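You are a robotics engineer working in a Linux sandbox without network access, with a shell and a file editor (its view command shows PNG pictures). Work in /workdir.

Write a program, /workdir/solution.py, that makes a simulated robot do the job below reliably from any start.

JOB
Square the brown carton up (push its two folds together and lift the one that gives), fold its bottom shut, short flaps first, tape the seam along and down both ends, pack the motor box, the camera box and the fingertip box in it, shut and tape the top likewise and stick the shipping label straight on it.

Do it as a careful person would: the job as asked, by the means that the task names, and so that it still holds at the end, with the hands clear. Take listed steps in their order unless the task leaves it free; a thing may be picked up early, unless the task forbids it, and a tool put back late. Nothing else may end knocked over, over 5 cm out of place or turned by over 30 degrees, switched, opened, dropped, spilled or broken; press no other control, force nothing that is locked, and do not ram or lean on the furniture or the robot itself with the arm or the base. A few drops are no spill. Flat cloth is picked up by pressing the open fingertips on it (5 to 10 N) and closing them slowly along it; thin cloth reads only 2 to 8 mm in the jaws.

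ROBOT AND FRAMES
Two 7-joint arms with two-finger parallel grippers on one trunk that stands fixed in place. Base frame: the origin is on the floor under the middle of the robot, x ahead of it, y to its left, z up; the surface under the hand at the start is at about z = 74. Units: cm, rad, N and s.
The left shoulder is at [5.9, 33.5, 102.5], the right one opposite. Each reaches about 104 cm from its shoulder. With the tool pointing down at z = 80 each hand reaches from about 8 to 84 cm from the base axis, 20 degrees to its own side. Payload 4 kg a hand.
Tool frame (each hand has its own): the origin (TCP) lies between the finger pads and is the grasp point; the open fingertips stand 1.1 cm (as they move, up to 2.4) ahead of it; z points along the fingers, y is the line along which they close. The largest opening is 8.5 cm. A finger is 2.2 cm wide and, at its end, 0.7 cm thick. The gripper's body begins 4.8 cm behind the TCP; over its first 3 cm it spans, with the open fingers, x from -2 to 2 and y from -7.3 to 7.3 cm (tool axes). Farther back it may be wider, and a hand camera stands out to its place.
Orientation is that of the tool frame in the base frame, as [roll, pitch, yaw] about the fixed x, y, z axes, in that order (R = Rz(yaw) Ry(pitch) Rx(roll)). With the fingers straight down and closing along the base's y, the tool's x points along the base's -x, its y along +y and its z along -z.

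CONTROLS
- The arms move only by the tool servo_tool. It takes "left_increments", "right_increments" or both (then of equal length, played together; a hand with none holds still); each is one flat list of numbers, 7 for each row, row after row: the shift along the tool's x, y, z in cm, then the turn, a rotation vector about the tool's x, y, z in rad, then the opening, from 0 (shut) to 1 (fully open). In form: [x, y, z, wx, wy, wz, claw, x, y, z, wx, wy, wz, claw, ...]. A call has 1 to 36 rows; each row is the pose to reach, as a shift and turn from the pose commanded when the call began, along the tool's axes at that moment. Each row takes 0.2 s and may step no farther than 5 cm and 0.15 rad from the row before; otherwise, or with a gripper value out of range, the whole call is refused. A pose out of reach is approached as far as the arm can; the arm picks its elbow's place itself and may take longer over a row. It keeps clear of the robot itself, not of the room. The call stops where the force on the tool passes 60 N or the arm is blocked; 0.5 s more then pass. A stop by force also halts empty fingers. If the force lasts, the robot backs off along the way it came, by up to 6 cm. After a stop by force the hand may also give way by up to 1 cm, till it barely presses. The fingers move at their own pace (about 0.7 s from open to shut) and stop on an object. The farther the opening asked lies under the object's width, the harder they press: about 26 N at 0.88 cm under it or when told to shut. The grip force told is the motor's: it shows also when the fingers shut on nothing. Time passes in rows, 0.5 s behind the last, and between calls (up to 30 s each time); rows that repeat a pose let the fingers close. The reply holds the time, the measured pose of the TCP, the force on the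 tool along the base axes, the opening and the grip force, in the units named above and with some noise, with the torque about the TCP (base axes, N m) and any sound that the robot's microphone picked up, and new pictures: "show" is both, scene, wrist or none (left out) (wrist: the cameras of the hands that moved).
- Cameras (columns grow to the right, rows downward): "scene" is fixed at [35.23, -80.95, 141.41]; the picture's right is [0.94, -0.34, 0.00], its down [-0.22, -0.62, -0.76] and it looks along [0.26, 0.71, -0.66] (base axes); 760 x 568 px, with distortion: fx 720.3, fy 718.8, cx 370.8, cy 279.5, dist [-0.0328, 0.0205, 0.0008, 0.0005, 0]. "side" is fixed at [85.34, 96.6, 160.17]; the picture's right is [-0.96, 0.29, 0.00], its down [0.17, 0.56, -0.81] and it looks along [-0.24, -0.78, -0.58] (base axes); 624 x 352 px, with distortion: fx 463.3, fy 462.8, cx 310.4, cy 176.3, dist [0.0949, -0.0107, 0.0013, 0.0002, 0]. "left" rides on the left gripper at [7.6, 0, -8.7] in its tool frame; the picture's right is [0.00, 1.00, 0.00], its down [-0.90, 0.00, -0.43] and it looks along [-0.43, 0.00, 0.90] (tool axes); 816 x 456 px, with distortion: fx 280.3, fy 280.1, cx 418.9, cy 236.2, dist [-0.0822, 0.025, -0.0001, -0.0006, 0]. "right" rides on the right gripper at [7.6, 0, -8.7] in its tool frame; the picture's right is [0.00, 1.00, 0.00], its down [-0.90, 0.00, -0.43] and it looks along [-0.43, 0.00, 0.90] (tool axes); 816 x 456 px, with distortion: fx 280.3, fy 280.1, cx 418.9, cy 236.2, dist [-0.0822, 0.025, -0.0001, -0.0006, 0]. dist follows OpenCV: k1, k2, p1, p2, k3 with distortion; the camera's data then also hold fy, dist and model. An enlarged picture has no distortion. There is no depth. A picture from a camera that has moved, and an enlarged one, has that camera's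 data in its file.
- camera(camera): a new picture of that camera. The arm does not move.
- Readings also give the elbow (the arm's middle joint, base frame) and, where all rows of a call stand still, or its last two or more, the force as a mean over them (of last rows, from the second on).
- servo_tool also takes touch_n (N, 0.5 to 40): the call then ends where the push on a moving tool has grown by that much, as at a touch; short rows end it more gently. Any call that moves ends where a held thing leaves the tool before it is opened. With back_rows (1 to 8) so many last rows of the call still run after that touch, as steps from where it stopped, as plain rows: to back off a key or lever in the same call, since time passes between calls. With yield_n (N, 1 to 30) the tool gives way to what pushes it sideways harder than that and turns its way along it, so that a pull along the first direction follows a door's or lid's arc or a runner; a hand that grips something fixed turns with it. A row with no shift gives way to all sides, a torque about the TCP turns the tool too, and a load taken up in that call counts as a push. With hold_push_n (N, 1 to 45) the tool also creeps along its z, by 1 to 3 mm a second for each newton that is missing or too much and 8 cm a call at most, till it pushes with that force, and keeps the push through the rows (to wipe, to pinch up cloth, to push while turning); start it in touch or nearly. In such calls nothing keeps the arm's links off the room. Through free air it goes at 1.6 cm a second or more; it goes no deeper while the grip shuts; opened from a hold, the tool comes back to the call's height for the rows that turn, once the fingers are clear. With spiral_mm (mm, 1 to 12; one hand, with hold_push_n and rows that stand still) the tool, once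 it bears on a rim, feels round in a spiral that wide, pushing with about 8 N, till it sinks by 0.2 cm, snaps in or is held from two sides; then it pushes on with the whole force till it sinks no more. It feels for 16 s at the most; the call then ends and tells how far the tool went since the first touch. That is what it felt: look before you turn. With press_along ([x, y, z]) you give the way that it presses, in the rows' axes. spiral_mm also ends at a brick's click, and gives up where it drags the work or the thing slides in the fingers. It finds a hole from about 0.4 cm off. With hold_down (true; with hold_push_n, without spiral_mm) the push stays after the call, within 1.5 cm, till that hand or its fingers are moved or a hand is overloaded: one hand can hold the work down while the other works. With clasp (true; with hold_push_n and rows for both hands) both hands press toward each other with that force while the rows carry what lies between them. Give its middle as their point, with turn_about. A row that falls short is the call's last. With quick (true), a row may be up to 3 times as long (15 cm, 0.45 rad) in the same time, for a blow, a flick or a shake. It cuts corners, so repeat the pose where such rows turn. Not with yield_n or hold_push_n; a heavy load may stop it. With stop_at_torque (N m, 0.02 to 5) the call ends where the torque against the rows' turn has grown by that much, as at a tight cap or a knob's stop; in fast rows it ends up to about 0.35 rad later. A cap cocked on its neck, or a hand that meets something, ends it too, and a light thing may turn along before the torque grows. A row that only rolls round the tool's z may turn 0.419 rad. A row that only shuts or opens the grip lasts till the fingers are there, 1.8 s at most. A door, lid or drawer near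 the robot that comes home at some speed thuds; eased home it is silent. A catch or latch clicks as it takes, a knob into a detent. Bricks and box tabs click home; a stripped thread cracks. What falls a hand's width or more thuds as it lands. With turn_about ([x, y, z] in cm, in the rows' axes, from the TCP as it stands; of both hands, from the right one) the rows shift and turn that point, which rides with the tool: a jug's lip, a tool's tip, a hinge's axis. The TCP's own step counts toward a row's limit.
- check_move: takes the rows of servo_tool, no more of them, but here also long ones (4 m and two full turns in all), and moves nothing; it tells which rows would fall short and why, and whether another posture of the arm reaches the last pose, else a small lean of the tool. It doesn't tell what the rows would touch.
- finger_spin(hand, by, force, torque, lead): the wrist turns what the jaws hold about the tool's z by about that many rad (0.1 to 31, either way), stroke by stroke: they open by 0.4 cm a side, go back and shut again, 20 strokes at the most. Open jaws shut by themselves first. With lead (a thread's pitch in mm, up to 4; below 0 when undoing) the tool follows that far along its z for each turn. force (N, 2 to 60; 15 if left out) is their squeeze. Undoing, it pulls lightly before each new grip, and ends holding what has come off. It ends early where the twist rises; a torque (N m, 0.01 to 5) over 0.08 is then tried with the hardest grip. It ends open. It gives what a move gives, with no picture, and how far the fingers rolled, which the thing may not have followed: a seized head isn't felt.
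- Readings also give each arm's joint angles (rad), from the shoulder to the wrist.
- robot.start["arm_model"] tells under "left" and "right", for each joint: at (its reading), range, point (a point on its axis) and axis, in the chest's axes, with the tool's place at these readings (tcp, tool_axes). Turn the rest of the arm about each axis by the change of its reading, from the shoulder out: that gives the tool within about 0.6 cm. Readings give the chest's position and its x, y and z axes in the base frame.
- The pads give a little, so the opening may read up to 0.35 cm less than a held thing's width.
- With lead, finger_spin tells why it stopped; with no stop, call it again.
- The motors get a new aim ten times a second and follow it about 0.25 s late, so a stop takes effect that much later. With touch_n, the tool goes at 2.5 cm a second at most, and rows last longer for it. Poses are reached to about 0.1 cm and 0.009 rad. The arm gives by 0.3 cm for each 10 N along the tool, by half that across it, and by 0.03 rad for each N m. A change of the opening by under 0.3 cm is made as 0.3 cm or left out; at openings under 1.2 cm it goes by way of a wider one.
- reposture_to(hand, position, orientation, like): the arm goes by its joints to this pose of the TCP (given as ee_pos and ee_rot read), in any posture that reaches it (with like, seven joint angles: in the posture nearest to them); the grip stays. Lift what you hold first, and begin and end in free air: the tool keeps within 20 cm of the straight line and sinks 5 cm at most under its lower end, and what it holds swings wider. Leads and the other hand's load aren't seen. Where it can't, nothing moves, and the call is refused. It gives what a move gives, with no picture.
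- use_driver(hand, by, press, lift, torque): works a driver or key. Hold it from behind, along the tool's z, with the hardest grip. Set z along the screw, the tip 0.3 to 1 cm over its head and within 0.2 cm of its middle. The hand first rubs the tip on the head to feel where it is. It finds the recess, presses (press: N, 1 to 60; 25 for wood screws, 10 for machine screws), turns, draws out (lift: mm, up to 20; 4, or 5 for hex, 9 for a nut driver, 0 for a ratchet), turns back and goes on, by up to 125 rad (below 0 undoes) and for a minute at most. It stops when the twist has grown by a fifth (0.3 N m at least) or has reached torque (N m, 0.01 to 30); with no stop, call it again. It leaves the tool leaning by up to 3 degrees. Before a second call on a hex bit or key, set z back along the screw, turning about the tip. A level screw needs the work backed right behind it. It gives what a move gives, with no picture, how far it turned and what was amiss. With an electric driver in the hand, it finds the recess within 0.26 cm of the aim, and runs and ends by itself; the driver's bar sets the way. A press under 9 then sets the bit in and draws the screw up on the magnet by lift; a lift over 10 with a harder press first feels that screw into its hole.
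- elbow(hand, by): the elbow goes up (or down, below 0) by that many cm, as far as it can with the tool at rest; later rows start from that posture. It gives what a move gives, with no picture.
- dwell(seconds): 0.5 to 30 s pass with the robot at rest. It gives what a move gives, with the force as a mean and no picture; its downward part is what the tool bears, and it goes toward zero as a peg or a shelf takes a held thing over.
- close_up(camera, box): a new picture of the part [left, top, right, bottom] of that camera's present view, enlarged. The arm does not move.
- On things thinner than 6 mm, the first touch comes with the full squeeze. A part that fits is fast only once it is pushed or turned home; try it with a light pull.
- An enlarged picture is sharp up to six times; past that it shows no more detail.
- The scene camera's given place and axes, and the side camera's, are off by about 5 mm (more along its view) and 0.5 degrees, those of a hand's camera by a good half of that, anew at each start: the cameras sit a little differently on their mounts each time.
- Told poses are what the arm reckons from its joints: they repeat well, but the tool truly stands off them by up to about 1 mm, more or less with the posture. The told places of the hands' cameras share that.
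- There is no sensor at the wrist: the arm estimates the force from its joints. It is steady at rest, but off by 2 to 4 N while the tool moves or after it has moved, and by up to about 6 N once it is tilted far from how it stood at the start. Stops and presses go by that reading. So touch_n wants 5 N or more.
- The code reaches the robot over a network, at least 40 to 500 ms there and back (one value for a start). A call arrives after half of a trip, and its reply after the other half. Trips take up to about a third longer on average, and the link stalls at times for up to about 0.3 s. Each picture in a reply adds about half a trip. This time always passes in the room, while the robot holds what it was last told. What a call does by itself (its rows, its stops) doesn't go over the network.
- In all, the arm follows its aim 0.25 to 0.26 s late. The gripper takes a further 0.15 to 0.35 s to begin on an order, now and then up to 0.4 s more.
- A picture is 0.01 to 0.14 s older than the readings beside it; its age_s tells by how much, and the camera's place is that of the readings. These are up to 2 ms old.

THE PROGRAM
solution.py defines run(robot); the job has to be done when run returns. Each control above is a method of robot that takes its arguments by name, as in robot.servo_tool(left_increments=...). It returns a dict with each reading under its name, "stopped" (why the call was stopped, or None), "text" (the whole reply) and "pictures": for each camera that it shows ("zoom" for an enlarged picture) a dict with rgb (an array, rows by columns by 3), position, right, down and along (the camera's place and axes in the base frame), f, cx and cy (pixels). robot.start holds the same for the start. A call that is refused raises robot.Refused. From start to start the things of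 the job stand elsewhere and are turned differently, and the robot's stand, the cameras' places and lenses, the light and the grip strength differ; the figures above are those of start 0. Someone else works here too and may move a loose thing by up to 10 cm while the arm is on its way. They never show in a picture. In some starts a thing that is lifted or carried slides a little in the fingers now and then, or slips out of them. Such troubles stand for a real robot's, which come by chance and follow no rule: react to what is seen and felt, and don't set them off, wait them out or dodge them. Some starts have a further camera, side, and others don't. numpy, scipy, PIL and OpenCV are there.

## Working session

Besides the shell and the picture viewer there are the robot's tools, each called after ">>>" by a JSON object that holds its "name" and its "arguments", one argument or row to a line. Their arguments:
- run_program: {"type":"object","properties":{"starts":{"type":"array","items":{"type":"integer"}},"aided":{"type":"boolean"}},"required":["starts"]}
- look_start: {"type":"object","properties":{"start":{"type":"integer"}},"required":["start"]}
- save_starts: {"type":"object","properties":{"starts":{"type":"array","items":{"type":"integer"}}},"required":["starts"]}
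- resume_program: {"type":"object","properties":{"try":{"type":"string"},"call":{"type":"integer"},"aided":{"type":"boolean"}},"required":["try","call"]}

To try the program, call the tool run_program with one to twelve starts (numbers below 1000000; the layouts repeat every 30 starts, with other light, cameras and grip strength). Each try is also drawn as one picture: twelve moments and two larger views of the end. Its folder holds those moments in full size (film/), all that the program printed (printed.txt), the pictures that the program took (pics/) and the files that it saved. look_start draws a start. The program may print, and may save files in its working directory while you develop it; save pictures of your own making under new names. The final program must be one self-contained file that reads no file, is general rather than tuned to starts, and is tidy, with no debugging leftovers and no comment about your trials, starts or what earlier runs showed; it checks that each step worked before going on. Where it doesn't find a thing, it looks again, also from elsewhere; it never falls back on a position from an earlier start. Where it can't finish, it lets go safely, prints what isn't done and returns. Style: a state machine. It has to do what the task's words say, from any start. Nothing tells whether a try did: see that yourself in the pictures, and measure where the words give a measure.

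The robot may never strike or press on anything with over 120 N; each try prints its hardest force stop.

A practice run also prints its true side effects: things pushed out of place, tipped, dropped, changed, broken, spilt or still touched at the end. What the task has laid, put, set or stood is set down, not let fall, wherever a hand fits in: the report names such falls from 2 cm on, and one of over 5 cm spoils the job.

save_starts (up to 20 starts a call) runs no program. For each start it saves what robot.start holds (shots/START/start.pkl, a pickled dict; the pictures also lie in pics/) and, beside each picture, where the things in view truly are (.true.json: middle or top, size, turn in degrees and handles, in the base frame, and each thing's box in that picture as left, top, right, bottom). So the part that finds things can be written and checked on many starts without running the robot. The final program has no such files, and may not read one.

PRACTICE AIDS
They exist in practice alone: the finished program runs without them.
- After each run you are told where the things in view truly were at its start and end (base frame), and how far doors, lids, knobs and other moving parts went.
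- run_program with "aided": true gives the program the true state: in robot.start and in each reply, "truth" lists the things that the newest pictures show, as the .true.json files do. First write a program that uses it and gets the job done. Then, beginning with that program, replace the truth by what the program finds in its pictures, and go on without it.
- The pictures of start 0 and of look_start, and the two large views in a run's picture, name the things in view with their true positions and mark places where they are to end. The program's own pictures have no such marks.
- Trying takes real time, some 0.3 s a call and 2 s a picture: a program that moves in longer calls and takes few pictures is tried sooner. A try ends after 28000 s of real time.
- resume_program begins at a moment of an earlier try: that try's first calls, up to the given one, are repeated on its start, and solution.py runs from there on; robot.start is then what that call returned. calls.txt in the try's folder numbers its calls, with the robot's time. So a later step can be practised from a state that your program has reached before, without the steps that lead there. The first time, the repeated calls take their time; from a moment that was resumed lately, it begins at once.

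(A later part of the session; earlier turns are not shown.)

```bash
cd /workdir; sed -n 1,430p parts/f_job.py
```

```text
# --------------------------------------------------------------------------------------------------- job

# Where the arms reach all round the carton with ease, and the narrower range in which they can tape it: middle and spread.
HANDY = np.array([[47.0, -19.0, 8.0], [10, 12, 16]])
HANDY_FOR_TAPE = np.array([[48.0, -18.0, 17.0], [5, 8, 7]])
SHIFTS = (0, 3, 6, 9)
FLAPS = dict.fromkeys(("left", "right", "near", "far"), 8)
STEPS = ["square the carton", "fold the bottom shut", "tape the bottom", *(f"pack the {name}" for name in BOXES),
         "shut the top", "tape the top", "stick the label on"]


def moved(first, second, period=360, slack=1.0):
    """Whether two places differ by more than looking twice would explain, times `slack`."""
    return np.hypot(first.x - second.x, first.y - second.y) > 1.2 * slack or abs(wrap(first.yaw - second.yaw, period)) > 8 * slack


def skewed(carton, skew):
    """The lying carton with its walls at another angle and its lowest wall where it is."""
    x, y, _ = carton.at(HALF_V * (cos(carton.skew) - cos(skew)))
    return carton._replace(x=x, y=y, skew=skew)


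def opened_up(flat, shift):
    x, y, _ = flat.at(-shift)
    return skewed(flat._replace(x=x, y=y), 28)


Held = namedtuple("Held", "name width way_back")


class Job:
    """The state machine. Each state looks first, acts, and returns the next state; on Trouble it is tried again."""

    def __init__(self, robot):
        self.rig = Rig(robot)
        self.mounts, self.gains = dict.fromkeys(HANDS, np.zeros(6)), dict.fromkeys(HANDS, np.ones(3))
        self.bench, self.carton, self.places, self.packed = None, None, {}, {}
        self.held, self.grip, self.fallen = {}, None, set()
        self.gun_home, self.strips, self.taped = None, [], False
        self.visits, self.troubles, self.troubled, self.done = Counter(), Counter(), False, []

    def run(self, state="survey"):
        while state:
            try:
                self.visits[state] += 1
                if self.visits[state] > 16:
                    break
                state, self.troubled = getattr(self, state)(), False
            except (Trouble, self.rig.robot.Refused) as trouble:
                print(f"{state}: {trouble}")
                key = state, len(self.done)
                self.troubles[key] += 1
                self.troubled = True
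                self.back_off()
                if self.troubles[key] > 3:
                    break
        self.let_go()
        missing = [step for step in STEPS if step not in self.done]
        print("Not done: " + ", ".join(missing) + "." if missing else "The carton is packed, taped and labelled.")

    def finished(self, step):
        if step not in self.done:
            self.done.append(step)

    def took(self, hand, name, grip, load, way_back):
        self.held[hand], self.grip, self.rig.load[hand] = Held(name, self.rig.width(hand), way_back), grip, load
        self.fallen.discard(name)

    def emptied(self, hand):
        self.held.pop(hand, None)
        self.rig.load[hand] = NO_LOAD

    def still_holds(self, hand):
        """Whether a hand's load is still in its jaws; if not, it has fallen about there."""
        if hand in self.held and self.rig.width(hand) < 0.6 * self.held[hand].width - 0.01:
            name, pose = self.held[hand].name, self.rig.pose(hand)
            print(f"The {name} has slipped from the jaws.")
            x, y, _ = pose.p + pose.R @ self.rig.load[hand][:, :3].mean(0)
            self.places[name] = Place(x, y, self.places[name].yaw)
            self.fallen.add(name)
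            self.emptied(hand)
        return hand in self.held

    # Keeping clear

    def things(self, *but):
        but += tuple(held.name for held in self.held.values())
        return [solid for name, place in self.places.items() if name not in but for solid in blocks_of(name, place)]

    def around(self, *but):
        """The blocks of everything but the carton and the things named."""
        return self.bench.blocks + self.things(*but)

    def everything(self, *but):
        return self.around(*but) + [self.carton.bounds()]

    def back_off(self):
        """Draws the hands back and up from wherever they were interrupted."""
        for hand in HANDS:
            self.rig.resync(hand)
            pose = self.rig.aim[hand]
            rise = min(16, 109 - pose.p[2])
            if self.still_holds(hand) and pose.p[2] < 120:
                rise = max(rise, 6)
            back = shifted(pose, -pose.R[:, 2] * 2)
            for _ in range(2):
                if rise < 1 or not self.rig.move({hand: [back, above(back, rise)]}, cm=2):
                    break

    def let_go(self):
        """Puts back what is still held and takes both hands away from the work."""
        try:
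            for hand in filter(self.still_holds, HANDS):
                name, _, way_back = self.held[hand]
                if name == "gun":
                    self.return_gun()
                else:
                    plan = self.rig.plan(hand, [(0, way_back)], self.everything("feeder"))
                    self.rig.begin({hand: plan}, self.everything(), settle=False)
                    self.set_down(hand, plan)
            for hand in HANDS if self.carton else ():
                self.rig.park(hand, self.everything())
        except (Trouble, self.rig.robot.Refused) as trouble:
            print(f"clearing away: {trouble}")

    # Looking

    def snap(self, hand, load_hidden=True):
        picture = self.rig.note(self.rig.robot.camera(camera=hand))["pictures"][hand]
        view = View(picture, np.vstack([self.rig.balls(each, self.rig.load[each] if load_hidden else NO_LOAD) for each in HANDS]))
        view.calibrate(self.mounts[hand], self.gains[hand])
        return view

    def look(self, options, blocks=None):
        """Pictures from the best of the options given for one hand or both."""
        blocks = blocks or self.everything()
        if len(options) == 2:
            plans = self.rig.plan_both(options, blocks)
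        else:
            plans = {hand: self.rig.plan(hand, choices, blocks, load=self.rig.load[hand]) for hand, choices in options.items()}
        self.rig.begin(plans, blocks, settle=False)
        return [self.snap(hand) for hand in options]

    def watch(self, *guesses, **steps):
        """Looks at the carton from both sides and measures its place and the angles named in `steps`."""
        for azimuth, elevation, distance in ((105, 52, 42), (135, 62, 48)):
            views = self.look({hand: sights(self.carton.centre, self.carton.yaw + SIDE[hand] * azimuth, elevation, distance)
                               for hand in HANDS if hand not in self.held})
            match = Match(views, Carton.shape, self.things())
            fits = [match.fit(guess, {"x": 3, "y": 3, "yaw": 8, **steps}, 6) for guess in guesses or [self.carton]]
            carton = max(fits, key=lambda fit: match.tally(fit)[0] if -5 < fit.skew < 135 else -np.inf)
            if match.agreement(carton) > 0.88:
                self.carton = carton
                return views
        raise Trouble("the carton is not seen as it should be")

    def confirm(self, *hands, slack=1):
        """A last look from where the hands stand ready: the carton must still be where it was measured."""
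        match = Match([self.snap(hand) for hand in hands], Carton.shape, self.things())
        carton = match.fit(self.carton, {"x": 2, "y": 2, "yaw": 6}, 3, hold=600)
        if moved(carton, self.carton, slack=slack):
            self.carton = carton
            raise Trouble("the carton has been moved")

    def make_sure(self, name, hand):
        """A last look from where a hand stands ready: the thing must still be where it was found."""
        known, views, fallen = self.places[name], [self.snap(hand)], name in self.fallen
        if fallen:
            match = Match(views, partial(shape_at, name), self.carton.blocks() if name in BOXES else [])
            self.places[name] = match.fit(known, {"x": 0.8, "y": 0.8, "yaw": 4}, 3, hold=200)
        seen = match.agreement(self.places[name]) > 0.6 if fallen else self.see(name, views)
        if not seen or moved(known, self.places[name], 180 if name in BOXES else 360, 2 if fallen else 1):
            raise Trouble(f"the {name} has been moved")

    def glance(self, target, azimuth, elevation, distance):
        """A picture of a point, by the hand on its side of the carton; none if that hand cannot get there."""
        hand = "left" if target[1] > self.carton.y else "right"
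        options = sights(target, SIDE[hand] * azimuth, elevation, distance)
        return self.look({hand: options}) if self.rig.rate(hand, options, self.everything()) else []

    def searching(self, name):
        """Pictures to find a thing in: from above its last place, from farther off, then from all sides of the carton."""
        last = np.array([*self.places[name][:2], KINDS[name].level])
        for sight in ((160, 74, 32), (100, 65, 44), (200, 60, 44)):
            yield from self.glance(last, *sight)
        for u, v, azimuth in ((-28, 0, 110), (28, 0, 110), (0, -14, 180), (0, 16, 60)):
            yield from self.glance(on_bench(self.carton.at(u, v), 3), azimuth, 68, 42)

    def look_for(self, name):
        """Finds a thing; one that has fallen or does not show as usual is measured from two sides."""
        views = []
        for view in self.searching(name):
            views.append(view)
            if name not in self.fallen and self.see(name, [view]):
                return self.places[name]
            if name != "label" and self.see_fallen(name, views[-2:]):
                middle = frame_of(self.places[name], KINDS[name].level)[0]
                if self.see_fallen(name, self.glance(middle, 70, 62, 30) + self.glance(middle, 165, 62, 30) + [view]):
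                    return self.places[name]
        raise Trouble(f"the {name} is not seen")

    def see_fallen(self, name, views):
        """Like see, for a box or the gun on whichever side it rests; the gun may also lie on the carton."""
        things, top = self.things(name), self.carton.at(up=SHUT_TOP)[2] - TABLE
        if name in BOXES:
            place = find_fallen_box(name, views, things + self.carton.blocks(), barred=self.bench.blocks)
        else:
            place = find_fallen_gun(views, things + self.carton.blocks()) or find_fallen_gun(views, things, top)
        if place and name == "gun" and lies_flat(place):
            self.places[name] = Place(*place[:3])
        elif place:
            self.places[name] = place
            self.fallen.add(name)
        return place is not None

    def see(self, name, views):
        """Updates a thing's place from pictures; False if they do not show it."""
        hiding = self.carton.blocks() if self.carton else []
        if name in BOXES:
            hiding += [solid for other in ("gun", "label", "tape roll") if other in self.places for solid in blocks_of(other, self.places[other])]
        place = find(name, views, hiding, self.bench.blocks if self.bench and name in BOXES else [])
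        if place:
            self.places[name] = place
            if name == "label":
                self.places["feeder"] = place
        return place is not None

    def look_round(self):
        """Brings the places of the loose things up to date; those not seen keep their last place."""
        for hand, names in (("left", [name for name in ("label", *BOXES) if name in self.places]), ("right", ["gun"])):
            middle = np.mean([(*self.places[name][:2], TABLE + 3) for name in names], 0)
            views = self.look({hand: sights(middle, SIDE[hand] * 120, 72, 42)})
            for name in names:
                self.see(name, views)

    def survey(self):
        """Looks over the bench from several sides, finds how the cameras sit on their mounts, and finds the things."""
        rig, again = self.rig, self.visits["survey"] - 1
        unknown = [MAST, block((80, 0, 88), np.eye(3), (42, 200, 30)), block((45, 0, 80), np.eye(3), (60, 200, 14))]
        rig.play({hand: [opened(above(rig.aim[hand], max(0, 107 - rig.aim[hand].p[2])), 1.0)] for hand in HANDS})
        views = {hand: [self.snap(hand)] for hand in HANDS}
        for x, azimuth, elevation, roll in ((42, 180, 78, 180), (52, 170, 58, 180), (48, 90, 74, 0)):
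            options = {hand: sights(np.array([x, y + again * 5 * (-1) ** again, 76.0]), SIDE[hand] * azimuth, elevation, 47, (roll,))
                       for hand, y in (("left", 10), ("right", -42))}
            for hand, view in zip(HANDS, self.look(options, unknown)):
                views[hand].append(view)
        self.mounts, self.gains = find_mounts(views), {hand: colour_gain(views[hand]) for hand in HANDS}
        for hand in HANDS:
            for view in views[hand]:
                view.calibrate(self.mounts[hand], self.gains[hand])
        views = views["left"] + views["right"]
        self.bench, self.places = find_bench(views), {}
        unseen = [name for name in ("gun", "label", *BOXES) if not self.see(name, views)]
        self.places.update(find_bystanders(views))
        carton = find_flat_carton(views, self.things())
        unseen += ["bench"] * (self.bench is None) + ["carton"] * (carton is None)
        if unseen:
            raise Trouble("not seen: " + ", ".join(unseen))
        self.carton, self.gun_home = carton, self.places["gun"]
        return "place_flat"

    # Squaring the carton

    def placings(self, carton, places, wanted, front=0.5, margin=0.0):
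        """The cost of standing a carton at places: too near other things, or over the bench's edge."""
        gap, nearest = carton.gaps(places, self.around())
        return crowding(gap - margin, wanted) + 3 * np.maximum(self.bench.front + front - nearest, 0)

    def opening_costs(self, places):
        """Rough costs (places, SHIFTS) of opening the flat carton at places and sliding it right meanwhile."""
        flat, u = self.carton, np.c_[-sin(places[:, 2]), cos(places[:, 2]), np.zeros(len(places))]

        def finger_gaps(reach, heights):
            balls = [[[*on_bench(place + along * reach + [aside, 0, 0], height), 1.3] for height in heights]
                     for aside in (-3, 0, 3) for place, along in zip(places, u)]
            return gap_to_blocks(np.array(balls), self.around()).reshape(3, -1).max(0)

        cost = self.placings(flat, places, 2) + crowding(finger_gaps(22.7, (1.5, 4)), 2) + crowding(finger_gaps(-22.7, (1.5, 4)), 2)
        totals = []
        for shift in SHIFTS:
            front = places + u * (9.1 - shift)
            totals.append(self.placings(flat._replace(skew=135), front + u * 6.5, 2.5) + self.placings(flat._replace(skew=22), front - u * 8.6, 2.5)
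                          + crowding(finger_gaps(-21.5 - shift, (7.5,)), 2) + np.linalg.norm(front[:, :2] - [49, -18], axis=1) ** 2 / 100 + shift / 12)
        return (cost + np.abs(places[:, 2]) / 10)[:, None] + np.transpose(totals)

    def opening_plans(self, flat, shift):
        return self.rig.plan_both({hand: opening_options(hand, flat, shift) for hand in HANDS}, self.around(), tried=5)

    def best_opening(self, places, tries):
        """The best way to open and square the flat carton at one of some places: its cost, the carton there, and the shift."""
        def cost_at(way):
            flat = self.carton.moved_to(way)
            return cost_of(lambda: self.opening_plans(flat, way[3]), lambda: self.squaring_plans(opened_up(flat, way[3])))

        ways = np.array([(*place, shift) for place in places for shift in SHIFTS])
        cost, row = best_place(ways, self.opening_costs(places).ravel(), cost_at, tries, 7)
        return cost, self.carton.moved_to(ways[row or 0]), ways[row or 0, 3]

    def place_flat(self):
        """Drags the flat carton to where there is room to open it, unless it lies there."""
        if self.visits["place_flat"] > 1:
            self.watch()
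        here = self.best_opening(np.array([self.carton[:3]]), 3)[0]
        if here < 7 + 2 * self.visits["place_flat"]:
            return "open_up"
        places = np.array(list(product(np.arange(self.bench.front + 15, self.bench.front + 23, 1.2), np.arange(-44, -12, 1.2), (-6, 0, 6))))
        cost, goal, _ = self.best_opening(places, 6)
        if min(here, cost) == np.inf:
            raise Trouble("there is no room to open the carton")
        if here < cost + 1.5 * self.visits["place_flat"]:
            return "open_up"
        plans = self.rig.plan_both({hand: drag_options(hand, self.rig.arms[hand].shoulder, self.carton, goal) for hand in HANDS}, self.around())
        self.start(plans)
        self.play(plans, 1, 2)
        self.play(plans, 2, 3, cm=0.5, rest=1)
        self.play(plans, 3, 4, cm=1.2, rad=0.04)
        self.carton = goal
        self.play(plans, 4, 5)
        return "place_flat"

    def start(self, plans):
        """Brings the hands to the starts of their plans and makes sure of the carton."""
        self.rig.begin(plans, self.everything())
        self.confirm(*plans)

    def play(self, plans, first, end=None, **options):
        self.rig.play({hand: plan.path[first:end] for hand, plan in plans.items()}, **options)

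    def open_up(self):
        """Pushes the two folds together and lifts the right one, which gives."""
        if self.visits["open_up"] > 1:
            self.watch(self.carton._replace(skew=FLAT), self.carton._replace(skew=25), skew=8)
            if self.carton.skew > 16:
                return "square"
            self.carton = self.carton._replace(skew=max(self.carton.skew, FLAT))
        cost, _, shift = self.best_opening(np.array([self.carton[:3]]), 3)
        if cost == np.inf:
            return "place_flat"
        plans = self.opening_plans(self.carton, shift)
        self.start(plans)
        self.play(plans, 1, 2, cm=3)
        self.play(plans, 2, 7, cm=0.5, rad=0.05)
        self.play(plans, 7, 12, cm=1.2, rad=0.06, rest=5)
        self.play(plans, 12, 16, cm=1.2, rad=0.06)
        self.carton = opened_up(self.carton, shift)
        self.play(plans, 16)
        return "square"

    def squaring_plans(self, carton):
        swept = [solid for skew in np.linspace(carton.skew, 135, 4) for solid in skewed(carton, skew).blocks()[5:8]]
        return self.rig.pair({"left": self.rig.rate("left", overbend_options("left", carton), self.around() + swept, tried=12),
                              "right": self.rig.rate("right", overbend_options("right", carton), self.around())})

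    def square(self):
        """Folds the walls far past square and holds them there, since they spring back, until they rest square."""
        self.watch(*(skewed(self.carton, skew) for skew in (30, 60, 90)), skew=12)
        if self.carton.skew < 16:
            return "open_up"
        if self.carton.skew > 86:
            self.finished("square the carton")
            self.look_round()
            return "turn"
        plans = self.squaring_plans(self.carton)
        self.start(plans)
        self.play(plans, 1, 2, cm=2.5)
        self.play(plans, 2, 3, cm=0.6, rest=1)
        self.play(plans, 3, 10, cm=1.2, rest=2)
        for pose in between(*plans["right"].path[9:11], 7):
            if np.linalg.norm(self.rig.force("right")) < 13:
                self.rig.play({"right": [pose]}, rest=2)
        self.rig.wait(5)
        self.play(plans, 11, 13, cm=1.5)
        self.carton = skewed(self.carton, 90)
        self.play(plans, 13, cm=3)
        return "square"

    # Turning it over

    def station(self, roll, *works):
        """The best place for the carton in that attitude; works make the plans for what is to be done there, the last first."""
        carton, (middle, spread) = self.carton._replace(roll=roll), HANDY_FOR_TAPE if self.taping_plans in works else HANDY
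        places = np.array(list(product(np.arange(38, 60, 2.0), np.arange(-36, -6, 2.0), (0, 7, 13, 18, 24))))
        rough = self.placings(carton, places, 5, -0.5, 1.7 + self.visits["askew"]) + (((places - middle) / spread) ** 2).sum(1)

        def cost_at(place):
            goal = carton.moved_to(place)
            swept = max(self.placings(stage, [stage[:3]], 2, -9)[0] for stage in carry_stages(self.carton, goal)[1:-1])
            return swept + cost_of(*(partial(work, goal) for work in (*works, partial(self.carry_plans, self.carton))))

        cost, row = best_place(places, rough, cost_at, 8, 3 + 4.8 * len(works))
        if row is not None:
            return carton.moved_to(places[row])
        if len(works) < 2:
            raise Trouble("there is no place to work on the carton")
        return self.station(roll, *works[1:])

    def carry_plans(self, start, goal):
        return self.rig.plan_both({hand: carry_options(hand, start, goal) for hand in HANDS}, self.around(), tried=10)

    def rolling_plans(self, carton):
        return self.carry_plans(carton, carton._replace(roll=carton.roll + (-90 if carton.sealed else 90)))

    def carry(self, goal):
        plans = self.carry_plans(self.carton, goal)
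        self.start(plans)
        self.play(plans, 1, 2)
        self.play(plans, 2, 3, cm=0.7, rest=2)
        self.carton = goal
        self.play(plans, 3, 11, cm=1.5, rad=0.08)
        self.play(plans, 11, 12, cm=0.3)
        self.rig.release({hand: plan.path[12:13] for hand, plan in plans.items()}, cm=0.7)
        self.play(plans, 13)

    def turn(self):
        """Rolls the carton by quarter turns till the end to be worked on is up; one that stands askew is set down anew."""
        wanted = -90 if self.carton.sealed else 90
        if self.visits["turn"] > 1:
            self.watch_rolled()
        if self.carton.roll == wanted:
            return "pack" if self.carton.sealed else "fold_short"
        if self.carton.roll % 90:
            self.visits["askew"] += 1
            self.look_round()
        else:
            self.make_room(self.rolling_plans)
        roll = np.clip(90 * round(self.carton.roll / 90 + 0.55 * np.sign(wanted)), -90, 90)
        works = {90: (self.taping_plans, self.bottom_plans, self.short_plans), 0: (self.rolling_plans,),
                 -90: (self.taping_plans, self.top_plans, self.short_plans, self.packing_plans)}
```

```bash
cd /workdir; sed -n 430,970p parts/f_job.py | head -c 29500
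```

```text
                 -90: (self.taping_plans, self.top_plans, self.short_plans, self.packing_plans)}
        self.carry(self.station(roll, *works[roll]))
        return "turn"

    def watch_rolled(self):
        """Like watch, for a carton that may lie on another side than thought, or have come down on something."""
        sealed = self.carton.sealed
        views = self.watch() if sealed else self.watch(self.carton, self.carton._replace(roll=90 - self.carton.roll))
        match = Match(views, Carton.shape, self.things())
        if sealed:
            self.carton = match.fit(as_tape_tells(views, self.carton), {"x": 1, "y": 1, "yaw": 3, **FLAPS})
        askew = match.fit(self.carton, {"x": 3, "y": 1, "yaw": 3, "roll": 10})
        if abs(askew.roll - self.carton.roll) > 12 and match.agreement(askew) > match.agreement(self.carton) + 0.025:
            self.carton = askew

    def make_room(self, work, hard=12):
        """Moves the carton to a better place if the arms can hardly do a work on it where it stands."""
        key = work.__name__, len(self.done)
        if cost_of(partial(work, self.carton)) > hard + 6 * self.visits[key]:
            self.visits[key] += 1
            self.carry(self.station(self.carton.roll, work))
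            self.watch()

    # Folding the flaps

    def short_plans(self, carton):
        return self.rig.plan_both({hand: short_flap_options(hand, carton, 120 if carton.sealed else 163) for hand in HANDS}, self.around())

    def fold_short(self):
        """Folds both short flaps at once, so that the carton stays put; the bottom's so far that they stay in."""
        sealed = self.carton.sealed
        views = self.watch(left=15, right=15)
        if not sealed and min(self.carton.left, self.carton.right) > 45:
            self.carton = self.carton._replace(**{hand: short_flap_angle(views, self.carton, SIDE[hand]) for hand in HANDS})
        if min(self.carton.left, self.carton.right) > (52 if sealed else 87):
            return "fold_top" if sealed else "fold_bottom"
        self.make_room(self.short_plans)
        plans = self.short_plans(self.carton)
        self.start(plans)
        self.play(plans, 1, 2)
        self.play(plans, 2, 11, cm=1.3)
        self.rig.wait(3)
        self.carton = self.carton.folded(63 if sealed else 95, 0)
        self.play(plans, 11, cm=2.5)
        return "fold_short"

    def flaps_folded(self):
        self.watch(near=15, far=15)
        return min(self.carton.near, self.carton.far) > 38

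    def bottom_plans(self, carton):
        return self.rig.plan_both({hand: long_flap_options(hand, carton, 1.5, 96) for hand in HANDS}, self.around())

    def fold_bottom(self):
        """Folds both long flaps at once over the short ones."""
        if self.visits["fold_bottom"] > 1 and self.flaps_folded():
            self.finished("fold the bottom shut")
            return "fetch_gun"
        self.make_room(self.bottom_plans)
        plans = self.bottom_plans(self.carton)
        self.start(plans)
        self.play(plans, 1, 2)
        self.play(plans, 2, 8, cm=1.3)
        self.rig.wait(2)
        self.carton = self.carton.folded(92, 50)
        self.play(plans, 8, cm=2.5)
        return "fold_bottom"

    def top_plans(self, carton):
        """Plans for the left hand at the near flap, the right one on the short flaps, and the right one at the far flap."""
        hold, nears = short_flap_hold(carton), long_flap_options("left", carton, 4, 95)
        plans = self.rig.plan_both({"left": [(cost, path[:2] + path[1:8]) for cost, path in nears],
                                    "right": [(0, hold + [opened(hold[-1], 0.62)] * 5 + [opened(hold[0], 0.62)])]}, self.around())
        far = self.rig.plan("right", long_flap_options("right", carton, 5, 95, (1, -1)), self.around(), beside=plans["left"].balls[-1])
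        return {"near": plans["left"]._replace(path=nears[plans["left"].index][1]), "hold": plans["right"], "far": far}

    def fold_top(self):
        """The right hand holds the short flaps down while the left folds and pins the near flap; then it folds the far one."""
        if self.visits["fold_top"] > 1 and self.flaps_folded():
            self.finished("shut the top")
            return "fetch_gun"
        self.make_room(self.top_plans)
        rig, carton = self.rig, self.carton
        near, hold, far = self.top_plans(carton).values()
        self.start({"left": near, "right": hold})
        rig.play({"left": near.path[1:2], "right": hold.path[1:2]})
        rig.play({"right": hold.path[2:3]}, cm=1, rest=1)
        rig.grip("right", 0.62)
        rig.play({"left": near.path[2:8]}, cm=1.3, rest=1)
        self.carton = carton.folded(90, 0)._replace(near=90)
        rig.release({"right": hold.path[-1:]}, cm=2)
        if not rig.travel("right", far, self.everything()):
            raise Trouble("the right hand finds no way behind the far flap")
        rig.play({"right": far.path[:2]})
        rig.play({"right": far.path[2:8]}, cm=1.3)
        rig.wait(2)
        self.carton = carton.folded(88, 50)
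        rig.play({"left": near.path[8:], "right": far.path[8:]}, cm=2)
        return "fold_top"

    # Taping

    def fetch_gun(self):
        """Takes the tape gun by its handle; one that lies badly is taken as it can be, and first laid down properly."""
        if self.taped and self.troubles["fetch_gun", len(self.done)] > 2:
            print("The tape gun is not put back.")
            return "check_tape"
        if not self.taped:
            self.make_room(self.taping_plans)
        rig, place = self.rig, self.look_for("gun")
        at_home = lies_flat(place) and self.gun_home and not moved(place, self.gun_home, slack=2.5)
        if self.taped and at_home:
            return "check_tape"
        if lies_flat(place) and not at_home and "gun" not in self.fallen:
            self.gun_home = place
        grip, plan = self.gun_grip_at(place)
        if plan is None:
            self.pull_free("gun", ["right"], [gun_taking(place, grip)[-1] for _, grip in makeshift_grips(place)], self.gun_home)
            return "fetch_gun"
        rig.begin({"right": plan}, self.everything())
        rig.play({"right": plan.path[1:2]})
        self.make_sure("gun", "right")
        path = gun_taking(self.places["gun"], grip)
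        rig.play({"right": path[1:]}, cm=1.5, rest=1, touch_n=20)
        if abs(rig.grip("right", 0) - (3.3 if grip.side % 180 else 2.0)) > 0.7:
            rig.grip("right", path[-1].opening)
            raise Trouble("the tape gun's handle is not in the jaws")
        self.took("right", "gun", grip, gun_load(grip), None)
        rig.move({"right": [opened(above(path[-1], 11), 0)]}, cm=3)
        return "tape" if grip == GUN_GRIP and not self.taped else "return_gun"

    def gun_grip_at(self, place):
        """The best grip on the gun and the plan to take it, if any, with a view to what is to be done with it next."""
        rig, blocks = self.rig, self.everything("gun")
        grips = [(0, GUN_GRIP)] if lies_flat(place) else []
        if "gun" in self.fallen or not grips:
            grips += makeshift_grips(place)
        plans = rig.rate("right", [(cost, gun_taking(place, grip)) for cost, grip in grips], blocks + blocks_of("gun", place)[:2])
        laters = {index: self.gun_plans(self.carton, grip) if grip == GUN_GRIP and not self.taped
                  else rig.rate("right", gun_returns(self.gun_home, grip), blocks, gun_load(grip))
                  for index, (_, grip) in enumerate(grips) if any(plan.index == index for plan in plans[:40])}
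        plan = min((plan for plan in plans if laters.get(plan.index)), key=lambda plan: onward(plan, laters[plan.index]), default=None)
        return (grips[plan.index][1], plan) if plan else (None, None)

    def measure_grip(self):
        """Measures how the gun sits in the jaws; False if it is gone."""
        rig = self.rig
        view, pose = self.snap("right", load_hidden=False), rig.pose("right")
        if not self.still_holds("right"):
            return False

        def shape_of(grip, eye):
            p, R = hand_on_gun(grip)
            return gun_shape(pose.p - pose.R @ R.T @ p, pose.R @ R.T, eye)

        match = Match([view], shape_of)
        guess = max((self.grip._replace(lean=self.grip.lean + turn) for turn in sorted(range(-30, 46, 5), key=abs)), key=match.agreement)
        self.grip = match.fit(guess, {"lean": 3, "along": 0.6, "high": 0.3}, 4, hold=200)
        rig.load["right"] = gun_load(self.grip)
        return True

    def gun_sits_well(self):
        return self.measure_grip() and abs(self.grip.lean - GUN_GRIP.lean) < 9 and abs(self.grip.along - GUN_GRIP.along) < 1.5

    def bear(self, inward, wanted, give, free, hand="right"):
        """Moves a hand in or out till it presses as hard as wanted, and tells how far in it went."""
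        rig, start, depth = self.rig, self.rig.aim[hand], 0
        for _ in range(7):
            missing = wanted + (rig.force(hand) - free) @ inward
            if abs(missing) < wanted / 4:
                return depth
            depth += np.clip(missing * give, -0.35, 0.35)
            rig.play({hand: [shifted(start, inward * depth)]}, rest=2)
        if missing > wanted / 2:
            raise Trouble(f"the {hand} hand meets nothing to press on")
        return depth

    def tape(self):
        """Lays one strip up the right end, along the seam and down the left end, while the left hand holds the carton."""
        if not self.gun_sits_well():
            return "return_gun"
        if self.troubled or self.strips:
            self.watch(near=12, far=12)
        rig, carton = self.rig, self.carton
        gun, ahead, beside, behind = self.taping_plans(carton, self.grip).values()
        rig.begin({"left": ahead, "right": gun}, self.everything())
        self.confirm("left")
        self.hold_down(ahead)
        self.carton = carton.folded(90, 90)

        def roll(stretch, shift=0, cm=1.0):
            rig.play({"right": [shifted(pose, shift) for pose in taping(carton, TAPE_WAY[stretch], self.grip)]}, cm=cm, rad=0.06, rest=2)

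        def press_on_top(stretch, wanted, give):
            longer = self.bear(-Z, wanted, give, free) / sin(TAPE_WAY[stretch][-1][2])
            self.grip = self.grip._replace(along=self.grip.along + longer)

        if not self.gun_sits_well():
            rig.release({"left": ahead.path[:1]}, cm=2)
            return "return_gun"
        roll("near", cm=3)
        free = rig.force("right")
        roll("start")
        shift = carton.u * self.bear(carton.u, 6.5, 0.13, free)
        roll("foot", shift)
        rig.sounds.clear()
        roll("up", shift)
        press_on_top("up", 11, 0.025)
        roll("first third")
        self.hold_down(beside, instead_of=ahead)
        press_on_top("first third", 10, 0.04)
        roll("second third")
        press_on_top("second third", 9, 0.05)
        roll("last third")
        self.hold_down(behind, instead_of=beside)
        roll("past", cm=0.7)
        for beyond in np.arange(0, 4, 0.7):
            roll("over", carton.u * beyond, cm=0.7)
            if (rig.force("right") - free)[2] < 6:
                break
        roll("in", carton.u * beyond, cm=0.7)
        shift = carton.u * (beyond - self.bear(-carton.u, 7.5, 0.1, free))
        roll("down", shift)
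        self.strips.append(not any("snap" in sound for sound in rig.sounds))
        roll("cut", shift)
        off, up = taping(carton, TAPE_WAY["away"], self.grip)
        rig.play({"right": [off]}, cm=1)
        rig.release({"left": behind.path[:1]}, cm=2)
        rig.park("left", self.everything())
        rig.move({"right": [up]}, cm=3)
        self.taped = self.strips[-1] or len(self.strips) > 1
        return "return_gun" if self.taped else "tape"

    def hold_down(self, plan, instead_of=None):
        rig = self.rig
        if instead_of:
            rig.release({"left": [above(instead_of.path[-1], 7)]}, cm=2)
            rig.grip("left", 0)
            if not rig.travel("left", plan, self.everything()):
                raise Trouble("the left hand finds no way to its next hold")
        rig.play({"left": plan.path[:1]}, rest=2)
        rig.play({"left": plan.path[1:2]}, cm=2.5)
        rig.play({"left": plan.path[2:]}, cm=0.6, rest=1)

    def gun_plans(self, carton, grip):
        return self.rig.rate("right", [(0, taping(carton, sum(TAPE_WAY.values(), []), grip))], self.around("gun"), gun_load(grip))

    def taping_plans(self, carton, grip=GUN_GRIP):
        """Plans for the gun, and for the left hand's three holds."""
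        rig, blocks = self.rig, self.around("gun")
        ends = dict(zip(TAPE_WAY, 3 * (np.cumsum([len(way) for way in TAPE_WAY.values()]) - 1)))
        stretches = np.s_[ends["first third"]::-6], np.s_[ends["first third"]:ends["last third"] + 1:2], np.s_[ends["last third"]:-3:6]
        ways = []
        for gun in self.gun_plans(carton, grip)[:6:2]:
            plans = {"gun": gun}
            for (name, hold), stretch in zip(TAPE_HOLDS.items(), stretches):
                found = rig.rate("left", hold_options(carton, **hold), blocks, beside=np.vstack(gun.balls[stretch]), tried=10)
                if not found:
                    break
                plans[name] = found[0]
            else:
                ways.append((sum(plan.cost for plan in plans.values()), plans))
                if ways[-1][0] < 9:
                    break
        if not ways:
            raise Trouble("the arms have no way to tape the carton")
        return min(ways, key=lambda way: way[0])[1]

    def return_gun(self):
        """Lays the tape gun back where it was taken from; one that has slipped from the jaws is picked up again."""
        rig = self.rig
        if not self.measure_grip():
            return "fetch_gun"
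        plan = rig.plan("right", gun_returns(self.gun_home, self.grip), self.everything(), load=rig.load["right"])
        rig.begin({"right": plan}, self.everything())
        if not self.measure_grip():
            return "fetch_gun"
        _, near, down, *away = gun_returns(self.gun_home, self.grip)[plan.index][1]
        rig.play({"right": [near]}, cm=3, rest=1)
        rig.move({"right": [above(down, -2)]}, cm=0.5, touch_n=9)
        if not self.still_holds("right"):
            self.back_off()
            return "fetch_gun"
        rig.grip("right", away[0].opening)
        self.emptied("right")
        self.places["gun"] = self.gun_home
        if self.grip.side:
            self.fallen.add("gun")
        rig.release({"right": [shifted(pose, rig.aim["right"].p - down.p) for pose in away]}, cm=2)
        return "check_tape" if self.taped and not self.grip.side else "fetch_gun"

    def check_tape(self):
        """The flaps must stay shut, and the tape must show along the seam and down both ends; else another strip is laid."""
        views, self.taped = self.watch(near=12, far=12), False
        if min(self.carton.near, self.carton.far) < 76:
            return "fetch_gun" if len(self.strips) < 4 else None
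        self.carton = self.carton._replace(near=90, far=90)
        if tape_shows(views, self.carton) is None:
            ends = {hand: self.carton.at(SIDE[hand] * HALF_U, up=2) for hand in HANDS}
            views += self.look({hand: sights(ends[hand], self.carton.yaw + SIDE[hand] * 100, 40, 30) for hand in HANDS})
        if tape_shows(views, self.carton):
            self.finished("tape the top" if self.carton.sealed else "tape the bottom")
        elif len(self.strips) < 3:
            return "fetch_gun"
        self.strips = []
        if self.carton.sealed:
            return "take_label"
        self.carton = self.carton._replace(sealed=True).folded(0, 0)
        self.look_round()
        return "turn"

    # Packing

    def pick_options(self, name, holds):
        """Options for holds (lean, offset) on a box from either end; the index of an option is twice that of its hold."""
        place, options = self.places[name], []
        for (lean, offset), turn in product(holds, (0, 180)):
            down = holding_box(name, place._replace(yaw=place.yaw + turn), lean, offset, 1.8)
            options.append((abs(offset) / 1.5 + abs(lean) / 30, [above(down, 14), above(down, 7), down]))
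        return options

    def pick_plans(self, hand, name, holds):
        """The plans to pick a box up, each with its hold."""
        plans = self.rig.rate(hand, self.pick_options(name, holds), self.everything(name), tried=2 * len(holds))
        return [(holds[plan.index // 2], plan) for plan in plans]

    def slot_plans(self, hand, name, holds, carton):
        """The plans to set a box into its slot, best first, for each hold that allows it."""
        ways = list(product(holds, slots_for(name, {**self.packed, **self.places}[name], carton, self.packed), (0, 180)))
        downs = [holding_box(name, place._replace(yaw=place.yaw + turn), *hold, 0.9) for hold, place, turn in ways]
        options = [(0, [above(down, 21.5), above(down, 10), above(down, 5), down]) for down in downs]
        yielding = carton._replace(skew=90, **{flap: max(getattr(carton, flap) - 9, -2) for flap in FLAPS})
        walls = [solid for k, solid in enumerate(yielding.blocks()) if not 4 <= k < 8]
        plans = {}
        for plan in self.rig.rate(hand, options, self.around(name) + walls, tried=len(options)):
            plans.setdefault(ways[plan.index][0], []).append(plan)
        return plans

    def packing_plans(self, carton):
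        """Plans for the left hand, which is nearest to the boxes, at the slots that are hardest to reach."""
        plans = {}
        for name in ("motor box", "camera box"):
            ways = [best for best, *_ in self.slot_plans("left", name, [(0, 0), (13, 0)], carton).values()]
            plans[name] = min(ways, key=lambda plan: plan.cost, default=Plan(6, None, None, None, None))
        return plans

    def pack(self):
        """Picks the next box up; one that no hand can take straight to its slot is first drawn to a better place."""
        name = next((name for name in BOXES if name not in self.packed), None)
        if name is None:
            return "fold_short"
        if self.visits["pack"] > 1:
            self.watch(**FLAPS)
        if name in self.fallen and self.lies_inside(name, self.look({"left": sights(self.carton.centre, 180, 78, 42)})):
            return "pack"
        self.look_for(name)
        holds = list(product((0, 7, 13), (0, 1.2, -1.2)))
        slots = {hand: self.slot_plans(hand, name, holds, self.carton) for hand in HANDS}
        easiest = {hand: min(best.cost for best, *_ in slots[hand].values()) for hand in HANDS if slots[hand]}
        if not easiest:
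            self.carry(self.station(self.carton.roll, self.packing_plans))
            return "pack"
        ways = [(onward(plan, slots[hand][hold]), hand, hold, plan)
                for hand in easiest for hold, plan in self.pick_plans(hand, name, holds) if hold in slots[hand]]
        cost, hand, hold, plan = min(ways, key=lambda way: way[0], default=(np.inf, None, None, None))
        if cost > min(easiest.values()) + 8.5 + 5 * self.visits[name]:
            self.visits[name] += 1
            takers = [hand for hand in easiest if easiest[hand] < min(easiest.values()) + 3]
            self.pull_free(name, takers, [path[-1] for _, path in self.pick_options(name, holds[:1])])
            return "pack"
        self.pick(hand, name, hold, plan)
        return "stow"

    def pick(self, hand, name, hold, plan):
        rig = self.rig
        rig.begin({hand: plan}, self.everything())
        rig.play({hand: plan.path[1:2]})
        self.make_sure(name, hand)
        down = min((path[-1] for _, path in self.pick_options(name, [hold])), key=lambda pose: np.linalg.norm(pose.R - plan.path[-1].R))
        rig.play({hand: [above(down, 4)]})
        rig.play({hand: [down]}, cm=1, touch_n=14)
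        size = size_of(name, self.places[name])
        if not min(size) - 0.55 < rig.grip(hand, 0) < size[1] + 0.55:
            rig.grip(hand, down.opening)
            raise Trouble(f"the {name} is not in the jaws")
        self.took(hand, name, hold, box_load(size, *hold), [above(down, 14), above(down, 3), down])
        rig.move({hand: [opened(above(down, 14), 0)]}, cm=3)

    def set_down(self, hand, plan):
        """Lowers the held thing along a plan till it touches, lets go and leaves the same way."""
        rig, path = self.rig, plan.path
        rig.play({hand: [opened(pose, 0) for pose in path[:-1]]}, cm=2.5)
        for touch in (7, 14):
            rig.move({hand: [opened(above(path[-1], -0.4), 0)]}, cm=0.5, touch_n=touch)
            if rig.pose(hand).p[2] < path[-1].p[2] + 0.8 or not self.still_holds(hand):
                break
        rig.grip(hand, path[-1].opening)
        self.emptied(hand)
        rig.release({hand: path[-2::-1]}, cm=3)

    def stow(self):
        """Sets the held box into its slot and looks that it lies there."""
        hand = next(filter(self.still_holds, HANDS), None)
        if hand is None:
            return "pack"
        if self.troubled:
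            self.watch(**FLAPS)
        name = self.held[hand].name
        plan, *_ = self.slot_plans(hand, name, [self.grip], self.carton).get(self.grip, [None])
        if plan is None:
            raise Trouble(f"the {name} cannot be brought to its slot")
        self.rig.begin({hand: plan}, self.everything(), settle=False)
        self.confirm(OTHER[hand], hand, slack=2)
        self.set_down(hand, plan)
        self.places[name] = Place(*plan.path[-1].p[:2], self.carton.yaw)
        self.fallen.add(name)
        self.lies_inside(name, [self.snap(hand)])
        return "pack"

    def lies_inside(self, name, views):
        carton = self.carton
        outside = [block(carton.at(u * (HALF_U + 101), v * (HALF_V + 101)), yawed(carton.yaw), (200, 200, 40)) for u, v in ((1, 0), (-1, 0), (0, 1), (0, -1))]
        place = spot(name, views, [], CARTON_FLOOR, outside) or find_fallen_box(name, views, [], CARTON_FLOOR, outside)
        if place:
            self.packed[name] = place
            del self.places[name]
            self.finished(f"pack the {name}")
        return place is not None

    def pull_free(self, name, takers, grips, home=None):
        """Draws a thing along, by a fingertip on its top, to where one of the hands named can take it by one of some grips."""
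        rig, place, blocks = self.rig, self.places[name], self.everything(name)
        own, mesh = blocks_of(name, place), np.array(list(product(np.linspace(-1, 1, 4), repeat=3)))
        top = own[0].centre + Z * (np.abs(own[0].R[2]) @ own[0].half)
        shifts = np.array([yawed(way) @ X * reach for way in range(0, 360, 15) for reach in (4, 7, 11, 16, 24)])
        swept = np.vstack([solid.centre + (mesh * solid.half) @ solid.R.T for solid in own]) + shifts[:, None, None] * np.linspace(0, 1, 9)[:, None, None]
        gaps = gap_to_blocks(np.pad(swept, [(0, 0)] * 3 + [(0, 1)]), blocks)
        clear = (gaps.min(1) > np.minimum(gaps[:, 0] - 0.1, 0.7)) & (top[0] + shifts[:, 0] > self.bench.front + 2 + 1.5 * own[0].half.max())

        def awkwardness(grip, hand):
            span = np.linalg.norm(grip.p + shifts - grip.R[:, 2] * WRIST - rig.arms[hand].shoulder, axis=1)
            gap = gap_to_blocks(hand_balls(grip.p + shifts, grip.R, grip.opening), blocks)
            return crowding(gap, 3.5) + (np.maximum(span - 60, 0) + np.maximum(36 - span, 0)) / 3

        costs = np.min([awkwardness(grip, hand) for grip in grips for hand in takers], 0) + np.linalg.norm(shifts, axis=1) / 15
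        costs += np.linalg.norm(shifts[:, :2] + place[:2] - home[:2], axis=1) / 6 if home else 0
        best = [k for k in np.argsort(costs) if clear[k]]
        for tried in (best[:3], best[3:15:2]):
            options = [(costs[k] + cost, path) for k in tried for cost, path in pull_options(top, shifts[k])]
            ways = [(plan, hand) for hand in HANDS if options for plan in rig.rate(hand, options, blocks)[:1]]
            if ways:
                break
        else:
            raise Trouble(f"no hand can get at the {name}")
        plan, hand = min(ways, key=lambda way: way[0].cost)
        rig.begin({hand: plan}, self.everything())
        self.make_sure(name, hand)
        self.play({hand: plan}, 1, 2, rest=2)
        free = rig.force(hand)
        self.play({hand: plan}, 2, 3, cm=0.4, rest=2)
        rig.play({hand: [above(plan.path[3], -self.bear(-Z, 11, 0.03, free, hand))]}, cm=0.8)
        self.places[name] = place._replace(**dict(zip("xy", (plan.path[3].p - plan.path[2].p)[:2] + place[:2])))
        self.play({hand: plan}, 4)

    # Labelling

    def label_plans(self, carton):
        """The plan to take the label, by a hold in which it can also be laid on; its cost is that of both."""
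        takings = [(abs(turn) / 20, label_taking(self.places["label"], turn, camera)) for turn, camera in LABEL_HOLDS]
        takes = self.rig.rate("left", takings, self.around("label", "feeder") + [carton.bounds()])
        lays = self.rig.rate("left", [(0, label_laying(*label_place(carton), *hold)) for hold in LABEL_HOLDS], self.around())
        plans = [take._replace(cost=onward(take, [lay for lay in lays if lay.index == take.index])) for take in takes]
        if not any(plan.cost < np.inf for plan in plans):
            raise Trouble("the left hand has no way to the label")
        return {"left": min(plans, key=lambda plan: plan.cost)}

    def take_label(self):
        """Pinches the label's overhanging end and peels it off the feeder."""
        rig, known = self.rig, self.look_for("label")
        self.make_room(self.label_plans, 16)
        plan = self.label_plans(self.carton)["left"]
        rig.begin({"left": plan}, self.everything())
        self.make_sure("label", "left")
        path = plan.path
        rig.play({"left": path[1:2]}, cm=3)
        rig.play({"left": path[2:3]}, cm=1)
        rig.grip("left", 0)
        rig.play({"left": path[3:4]}, cm=0.4, rad=0.04)
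        rig.play({"left": path[4:5]}, cm=0.5)
        rig.play({"left": path[5:]}, cm=1.2, rest=2)
        if rig.width("left") < 0.02:
            raise Trouble("the label is not in the jaws")
        hanging = [[*(Z * finger_reach(0) + yawed(known.yaw) @ [5, aside, -4] @ path[-1].R), 4] for aside in (-2.5, 2.5)]
        self.took("left", "label", LABEL_HOLDS[plan.index], np.array(hanging), [opened(pose, 0.3) for pose in path[:1:-1]])
        return "lay_label"

    def lay_label(self):
        """Lays the label down from its far end, which the right hand presses while the left one lets go."""
        if not self.still_holds("left"):
            return None
        if self.troubled:
            self.watch()
        rig, (middle, way) = self.rig, label_place(self.carton)
        lay = rig.plan("left", [(0, label_laying(middle, way, *self.grip))], self.around())
        press = rig.plan("right", press_options([middle + way * 3.7], way), self.around(), beside=np.vstack(lay.balls[::3]))
        rig.begin({"left": lay, "right": press}, self.everything())
        self.confirm("right")
        rig.play({"left": lay.path[1:2]}, cm=2, rest=2)
        rig.play({"left": lay.path[2:5]}, cm=0.6, rest=1)
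        rig.play({"right": press.path[1:2]})
        rig.play({"right": press.path[2:3]}, cm=0.4, rest=2)
        rig.grip("left", 0.25)
        self.emptied("left")
        del self.places["label"]
        rig.release({"left": lay.path[5:6]}, cm=0.5)
        rig.play({"left": lay.path[6:]})
        rig.release({"right": press.path[3:]}, cm=2)
        return "press_label"

    def press_label(self):
        """Presses the label down all along, and looks that it lies straight on the shut carton."""
        rig, (middle, way) = self.rig, label_place(self.carton)
        plan = rig.plan("right", press_options([middle + way * along for along in (3.7, 0, -3.7)], way), self.around())
        rig.begin({"right": plan}, self.everything())
        rig.play({"right": plan.path[1:2]})
        rig.play({"right": plan.path[2:-1]}, cm=0.6)
        rig.play({"right": plan.path[-1:]})
        views = self.look({hand: sights(middle, SIDE[hand] * 120, 65, 34) for hand in HANDS})
        label = label_on(views, self.carton)
        if label is None or abs(wrap(label.yaw - self.carton.yaw - 90, 180)) > 8:
            print("The label does not lie straight on the carton.")
        else:
            self.finished("stick the label on")
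        return None


def run(robot):
    Job(robot).run()
```

```bash
cd /workdir; cat dev/state.py; cat tmp/h14.py; grep -nE '^(==|[a-z]|  > (watch|station|see|plan))|STOP|camera' runs/056_start94/log.txt | tail -50 | cut -c1-220; ls runs/056_start94/pics | tail -20
```

```text
# offline access to a run: J=job_at(run,call), V=views(run,[pic numbers],job)
import sys; _argv=sys.argv; __name__='m'
exec(open('/workdir/dev/mock.py').read())
def rundir(run): return run if run.startswith('/') else '/workdir/runs/'+run
def load_state(run,call=None):
    fs=sorted(glob.glob(rundir(run)+'/state_*.txt')); f=fs[-1] if call is None else [f for f in fs if int(f.split('_')[-0+[i for i,p in enumerate(f.split('_')) if p.endswith('/state')][0]+1])<=call][-1]
    return eval(re.sub(r'short=([^,]*),',r'left=\1, right=\1,',open(f).read()),{**globals(),'array':lambda x,shape=None,dtype=float:np.array(x,dtype).reshape(shape or np.shape(x)),'float64':np.float64,'nan':np.nan})
def job_at(run,call=None):
    S=load_state(run,call); m=Mock({**S['rig']['reading'],**S['start']}); job=MockJob(m,0,0)
    job.__dict__.update(S['job']); job.rig.aim,job.rig.load=S['rig']['aim'],S['rig']['load']; job.troubles=Counter(); job.state=S['state']; return job
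def picfiles(run): return sorted([f for f in glob.glob(rundir(run)+'/pics/*.png') if re.search('left|right',f)],key=lambda f:int(os.path.basename(f).split('_')[0]))[-len(glob.glob(rundir(run)+'/balls_*.npy')):]
def views(run,nums,job):
    F=picfiles(run); out=[]
    for n in nums:
        f=F[n-1]; hand='left' if 'left' in os.path.basename(f) else 'right'
        v=View(pic(f),np.load(rundir(run)+'/balls_%03d.npy'%n)); v.calibrate(job.mounts[hand],job.gains[hand]); out.append(v)
    return out
def overlay(v,shape,scale=1):
    im=cv2.resize(v.rgb[:,:,::-1].copy(),None,fx=scale,fy=scale)
    for _,solids in shape:
        for o in v.outlines(np.asarray(solids)): cv2.polylines(im,[cv2.convexHull(np.clip(o*scale,-3000,3000).astype(np.int32))],True,(0,255,0),1)
    return im
exec(open('/workdir/dev/state.py').read())
ims=[]
for run,call in (('056_start94',451),('056_start91',455)):
    job=job_at(run,call); V=views(run,[101],job); p=job.places['label']
    ims.append(overlay(V[0],shape_at('label',p,V[0].position)))
cv2.imwrite('tmp/o.png',np.hstack(ims))
480:  > plan right #0 cost 0.4
488:  > see fingertip box True Place(34.8 16.7 -3.0) true None
493:== stow  call 317  t 762  cpu 108
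494:  > plan right #0 cost 3.0
507:== pack  call 327  t 778  cpu 110
508:== fold_short  call 327  t 778  cpu 110
514:  > watch Carton(48.2 -11.8 17.3 -90.0 92.4 -1.7 3.7 0.5 2.0 1.0) true ('?', '', '')
515:  > plan left #0 cost 1.0
518:  > plan right #0 cost 0.1
528:== fold_short  call 341  t 814  cpu 111
534:  > watch Carton(48.3 -11.8 17.3 -90.0 92.4 63.0 63.0 0.0 0.0 1.0) true ('?', '', '')
535:== fold_top  call 345  t 816  cpu 112
536:  > plan left #3 cost 3.7
542:  > plan right #0 cost 0.4
552:  #359 854s fold_top:11 S r[52.1, -10.5, 85.6] F[-1.0, -1.0, 2.0] w5.31 STOP stopped in row 1 (right hand): the held thing left the tool; the commanded pose is now the measured one
555:  > plan right #0 cost 0.7
563:== fold_top  call 368  t 879  cpu 115
571:  > watch Carton(48.9 -11.9 15.6 -90.0 92.4 88.0 88.0 49.8 46.5 1.0) true ('?', '', '')
572:== fetch_gun  call 374  t 890  cpu 115
576:  > see gun True Place(46.2 -49.5 9.2) true None
578:  > plan right #0 cost 3.5
587:  > see gun True Place(46.0 -49.6 9.2) true None
591:== tape  call 386  t 915  cpu 117
594:  > plan left #5 cost 2.1
596:  > plan right #0 cost 3.2
618:  #408 961s tape:32 S l[46.7, -4.3, 89.7] F[-1.0, -1.0, -1.0] w8.51 STOP stopped in row 3 (left hand): the held thing left the tool; the commanded pose is now the measured one
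621:  > plan left #4 cost 0.2
634:  > plan left #30 cost 2.0
650:== return_gun  call 437  t 1015  cpu 120
653:  > plan right #0 cost 6.9
661:  #445 1033s return_gun:11 S r[40.2, -52.3, 77.4] F[-0.0, -1.0, -3.0] w2.21 STOP stopped in row 14 (right hand): the force on the tool changed by as much as was asked; the commanded pose now lies on the row's line, a
664:== check_tape  call 447  t 1038  cpu 121
670:  > watch Carton(49.0 -12.2 15.7 -90.0 92.4 90.0 90.0 90.0 85.9 1.0) true ('?', '', '')
675:== take_label  call 451  t 1045  cpu 121
679:  > see label True Place(47.5 17.9 2.2) true None
680:  > plan left #6 cost 7.1
686:  > see label True Place(79.5 -1.6 81.0) true None
687:take_label: the label has been moved
690:== take_label  call 459  t 1062  cpu 123
695:  > see label True Place(89.8 -9.1 4.5) true None
696:  > station TROUBLE None
697:take_label: there is no place to work on the carton
699:== take_label  call 463  t 1088  cpu 138
703:  > see label True Place(80.2 -31.6 34.0) true None
704:  > station TROUBLE None
705:take_label: there is no place to work on the carton
708:== take_label  call 467  t 1106  cpu 148
712:  > see label True Place(70.3 -75.6 3.0) true None
713:  > station TROUBLE None
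714:take_label: there is no place to work on the carton
440_right.json
440_right.png
482_right.json
482_right.png
488_right.json
488_right.png
495_left.json
495_left.png
496_right.json
496_right.png
498_left.json
498_left.png
502_left.json
502_left.png
507_left.json
507_left.png
511_left.json
511_left.png
515_right.json
515_right.png
```

```bash
cd /workdir; grep -n "LABEL_HOLDS" -A32 parts/e_paths.py | head -90; ls runs | tail -40 | tr '\n' ' '; ls shots | head -50 | tr '\n' ' '
```

```text
26:LABEL_HOLDS = list(product((0, 15, -15, 30, -30), (1, -1)))
27-
28-
29-def above(pose, height):
30-    return shifted(pose, Z * height)
31-
32-
33-def edge_at(point, R, towards, opening=0.0, short=0.0):
34-    """Like tips_at, for that edge of the fingertips which faces a direction."""
35-    return shifted(tips_at(point, R, opening, short), -R[:, 0] * 1.1 * np.sign(R[:, 0] @ towards))
36-
37-
38-def sights(target, azimuth, elevation, distance, rolls=(0, 90, 180, 270)):
39-    """Options for a hand whose camera looks at a point from about that direction."""
40-    options = []
41-    for aside, higher, roll in product((-25, 0, 25), (-10, 0, 12), rolls):
42-        out, up = yawed(azimuth + aside) @ X, elevation + higher
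43-        back = out * cos(up) + Z * sin(up)
44-        R = aimed(-back, Z * cos(up) - out * sin(up)) @ rot(Z, roll) @ rot(Y, 12)
45-        options.append((abs(aside) / 40 + abs(higher) / 25, [Pose(target + back * distance - R @ CAMERA, R, 0.5)]))
46-    return options
47-
48-
49-def resting_on(point, R, opening=0.0):
50-    """The pose that puts the lowest edge of the fingertips at the level of a point, above it."""
51-    return above(tips_at(point, R, opening), 1.1 * abs(R[2, 0]) + 0.7 * abs(R[2, 1]))
52-
53-
54-def on_bench(point, height):
55-    return np.array([point[0], point[1], TABLE + height])
56-
57-
58-def drag_options(hand, shoulder, start, goal):
045_start23 045_start24 045_start27 045_start4 045_start5 045_start7 045_start9 046_start23 047_start10 047_start12 047_start14 047_start15 047_start16 047_start19 047_start20 047_start22 047_start25 047_start26 047_start6 047_start8 048_start10 049_start26 050_start14 051_start6 052_start10 053_start20 054_start16 055_start25 056_start101 056_start108 056_start111 056_start113 056_start114 056_start117 056_start118 056_start119 056_start90 056_start91 056_start93 056_start94 0 1 10 11 12 13 14 15 16 17 18 19 2 20 21 22 23 24 25 26 27 28 29 3 4 5 6 7 8 9 
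```

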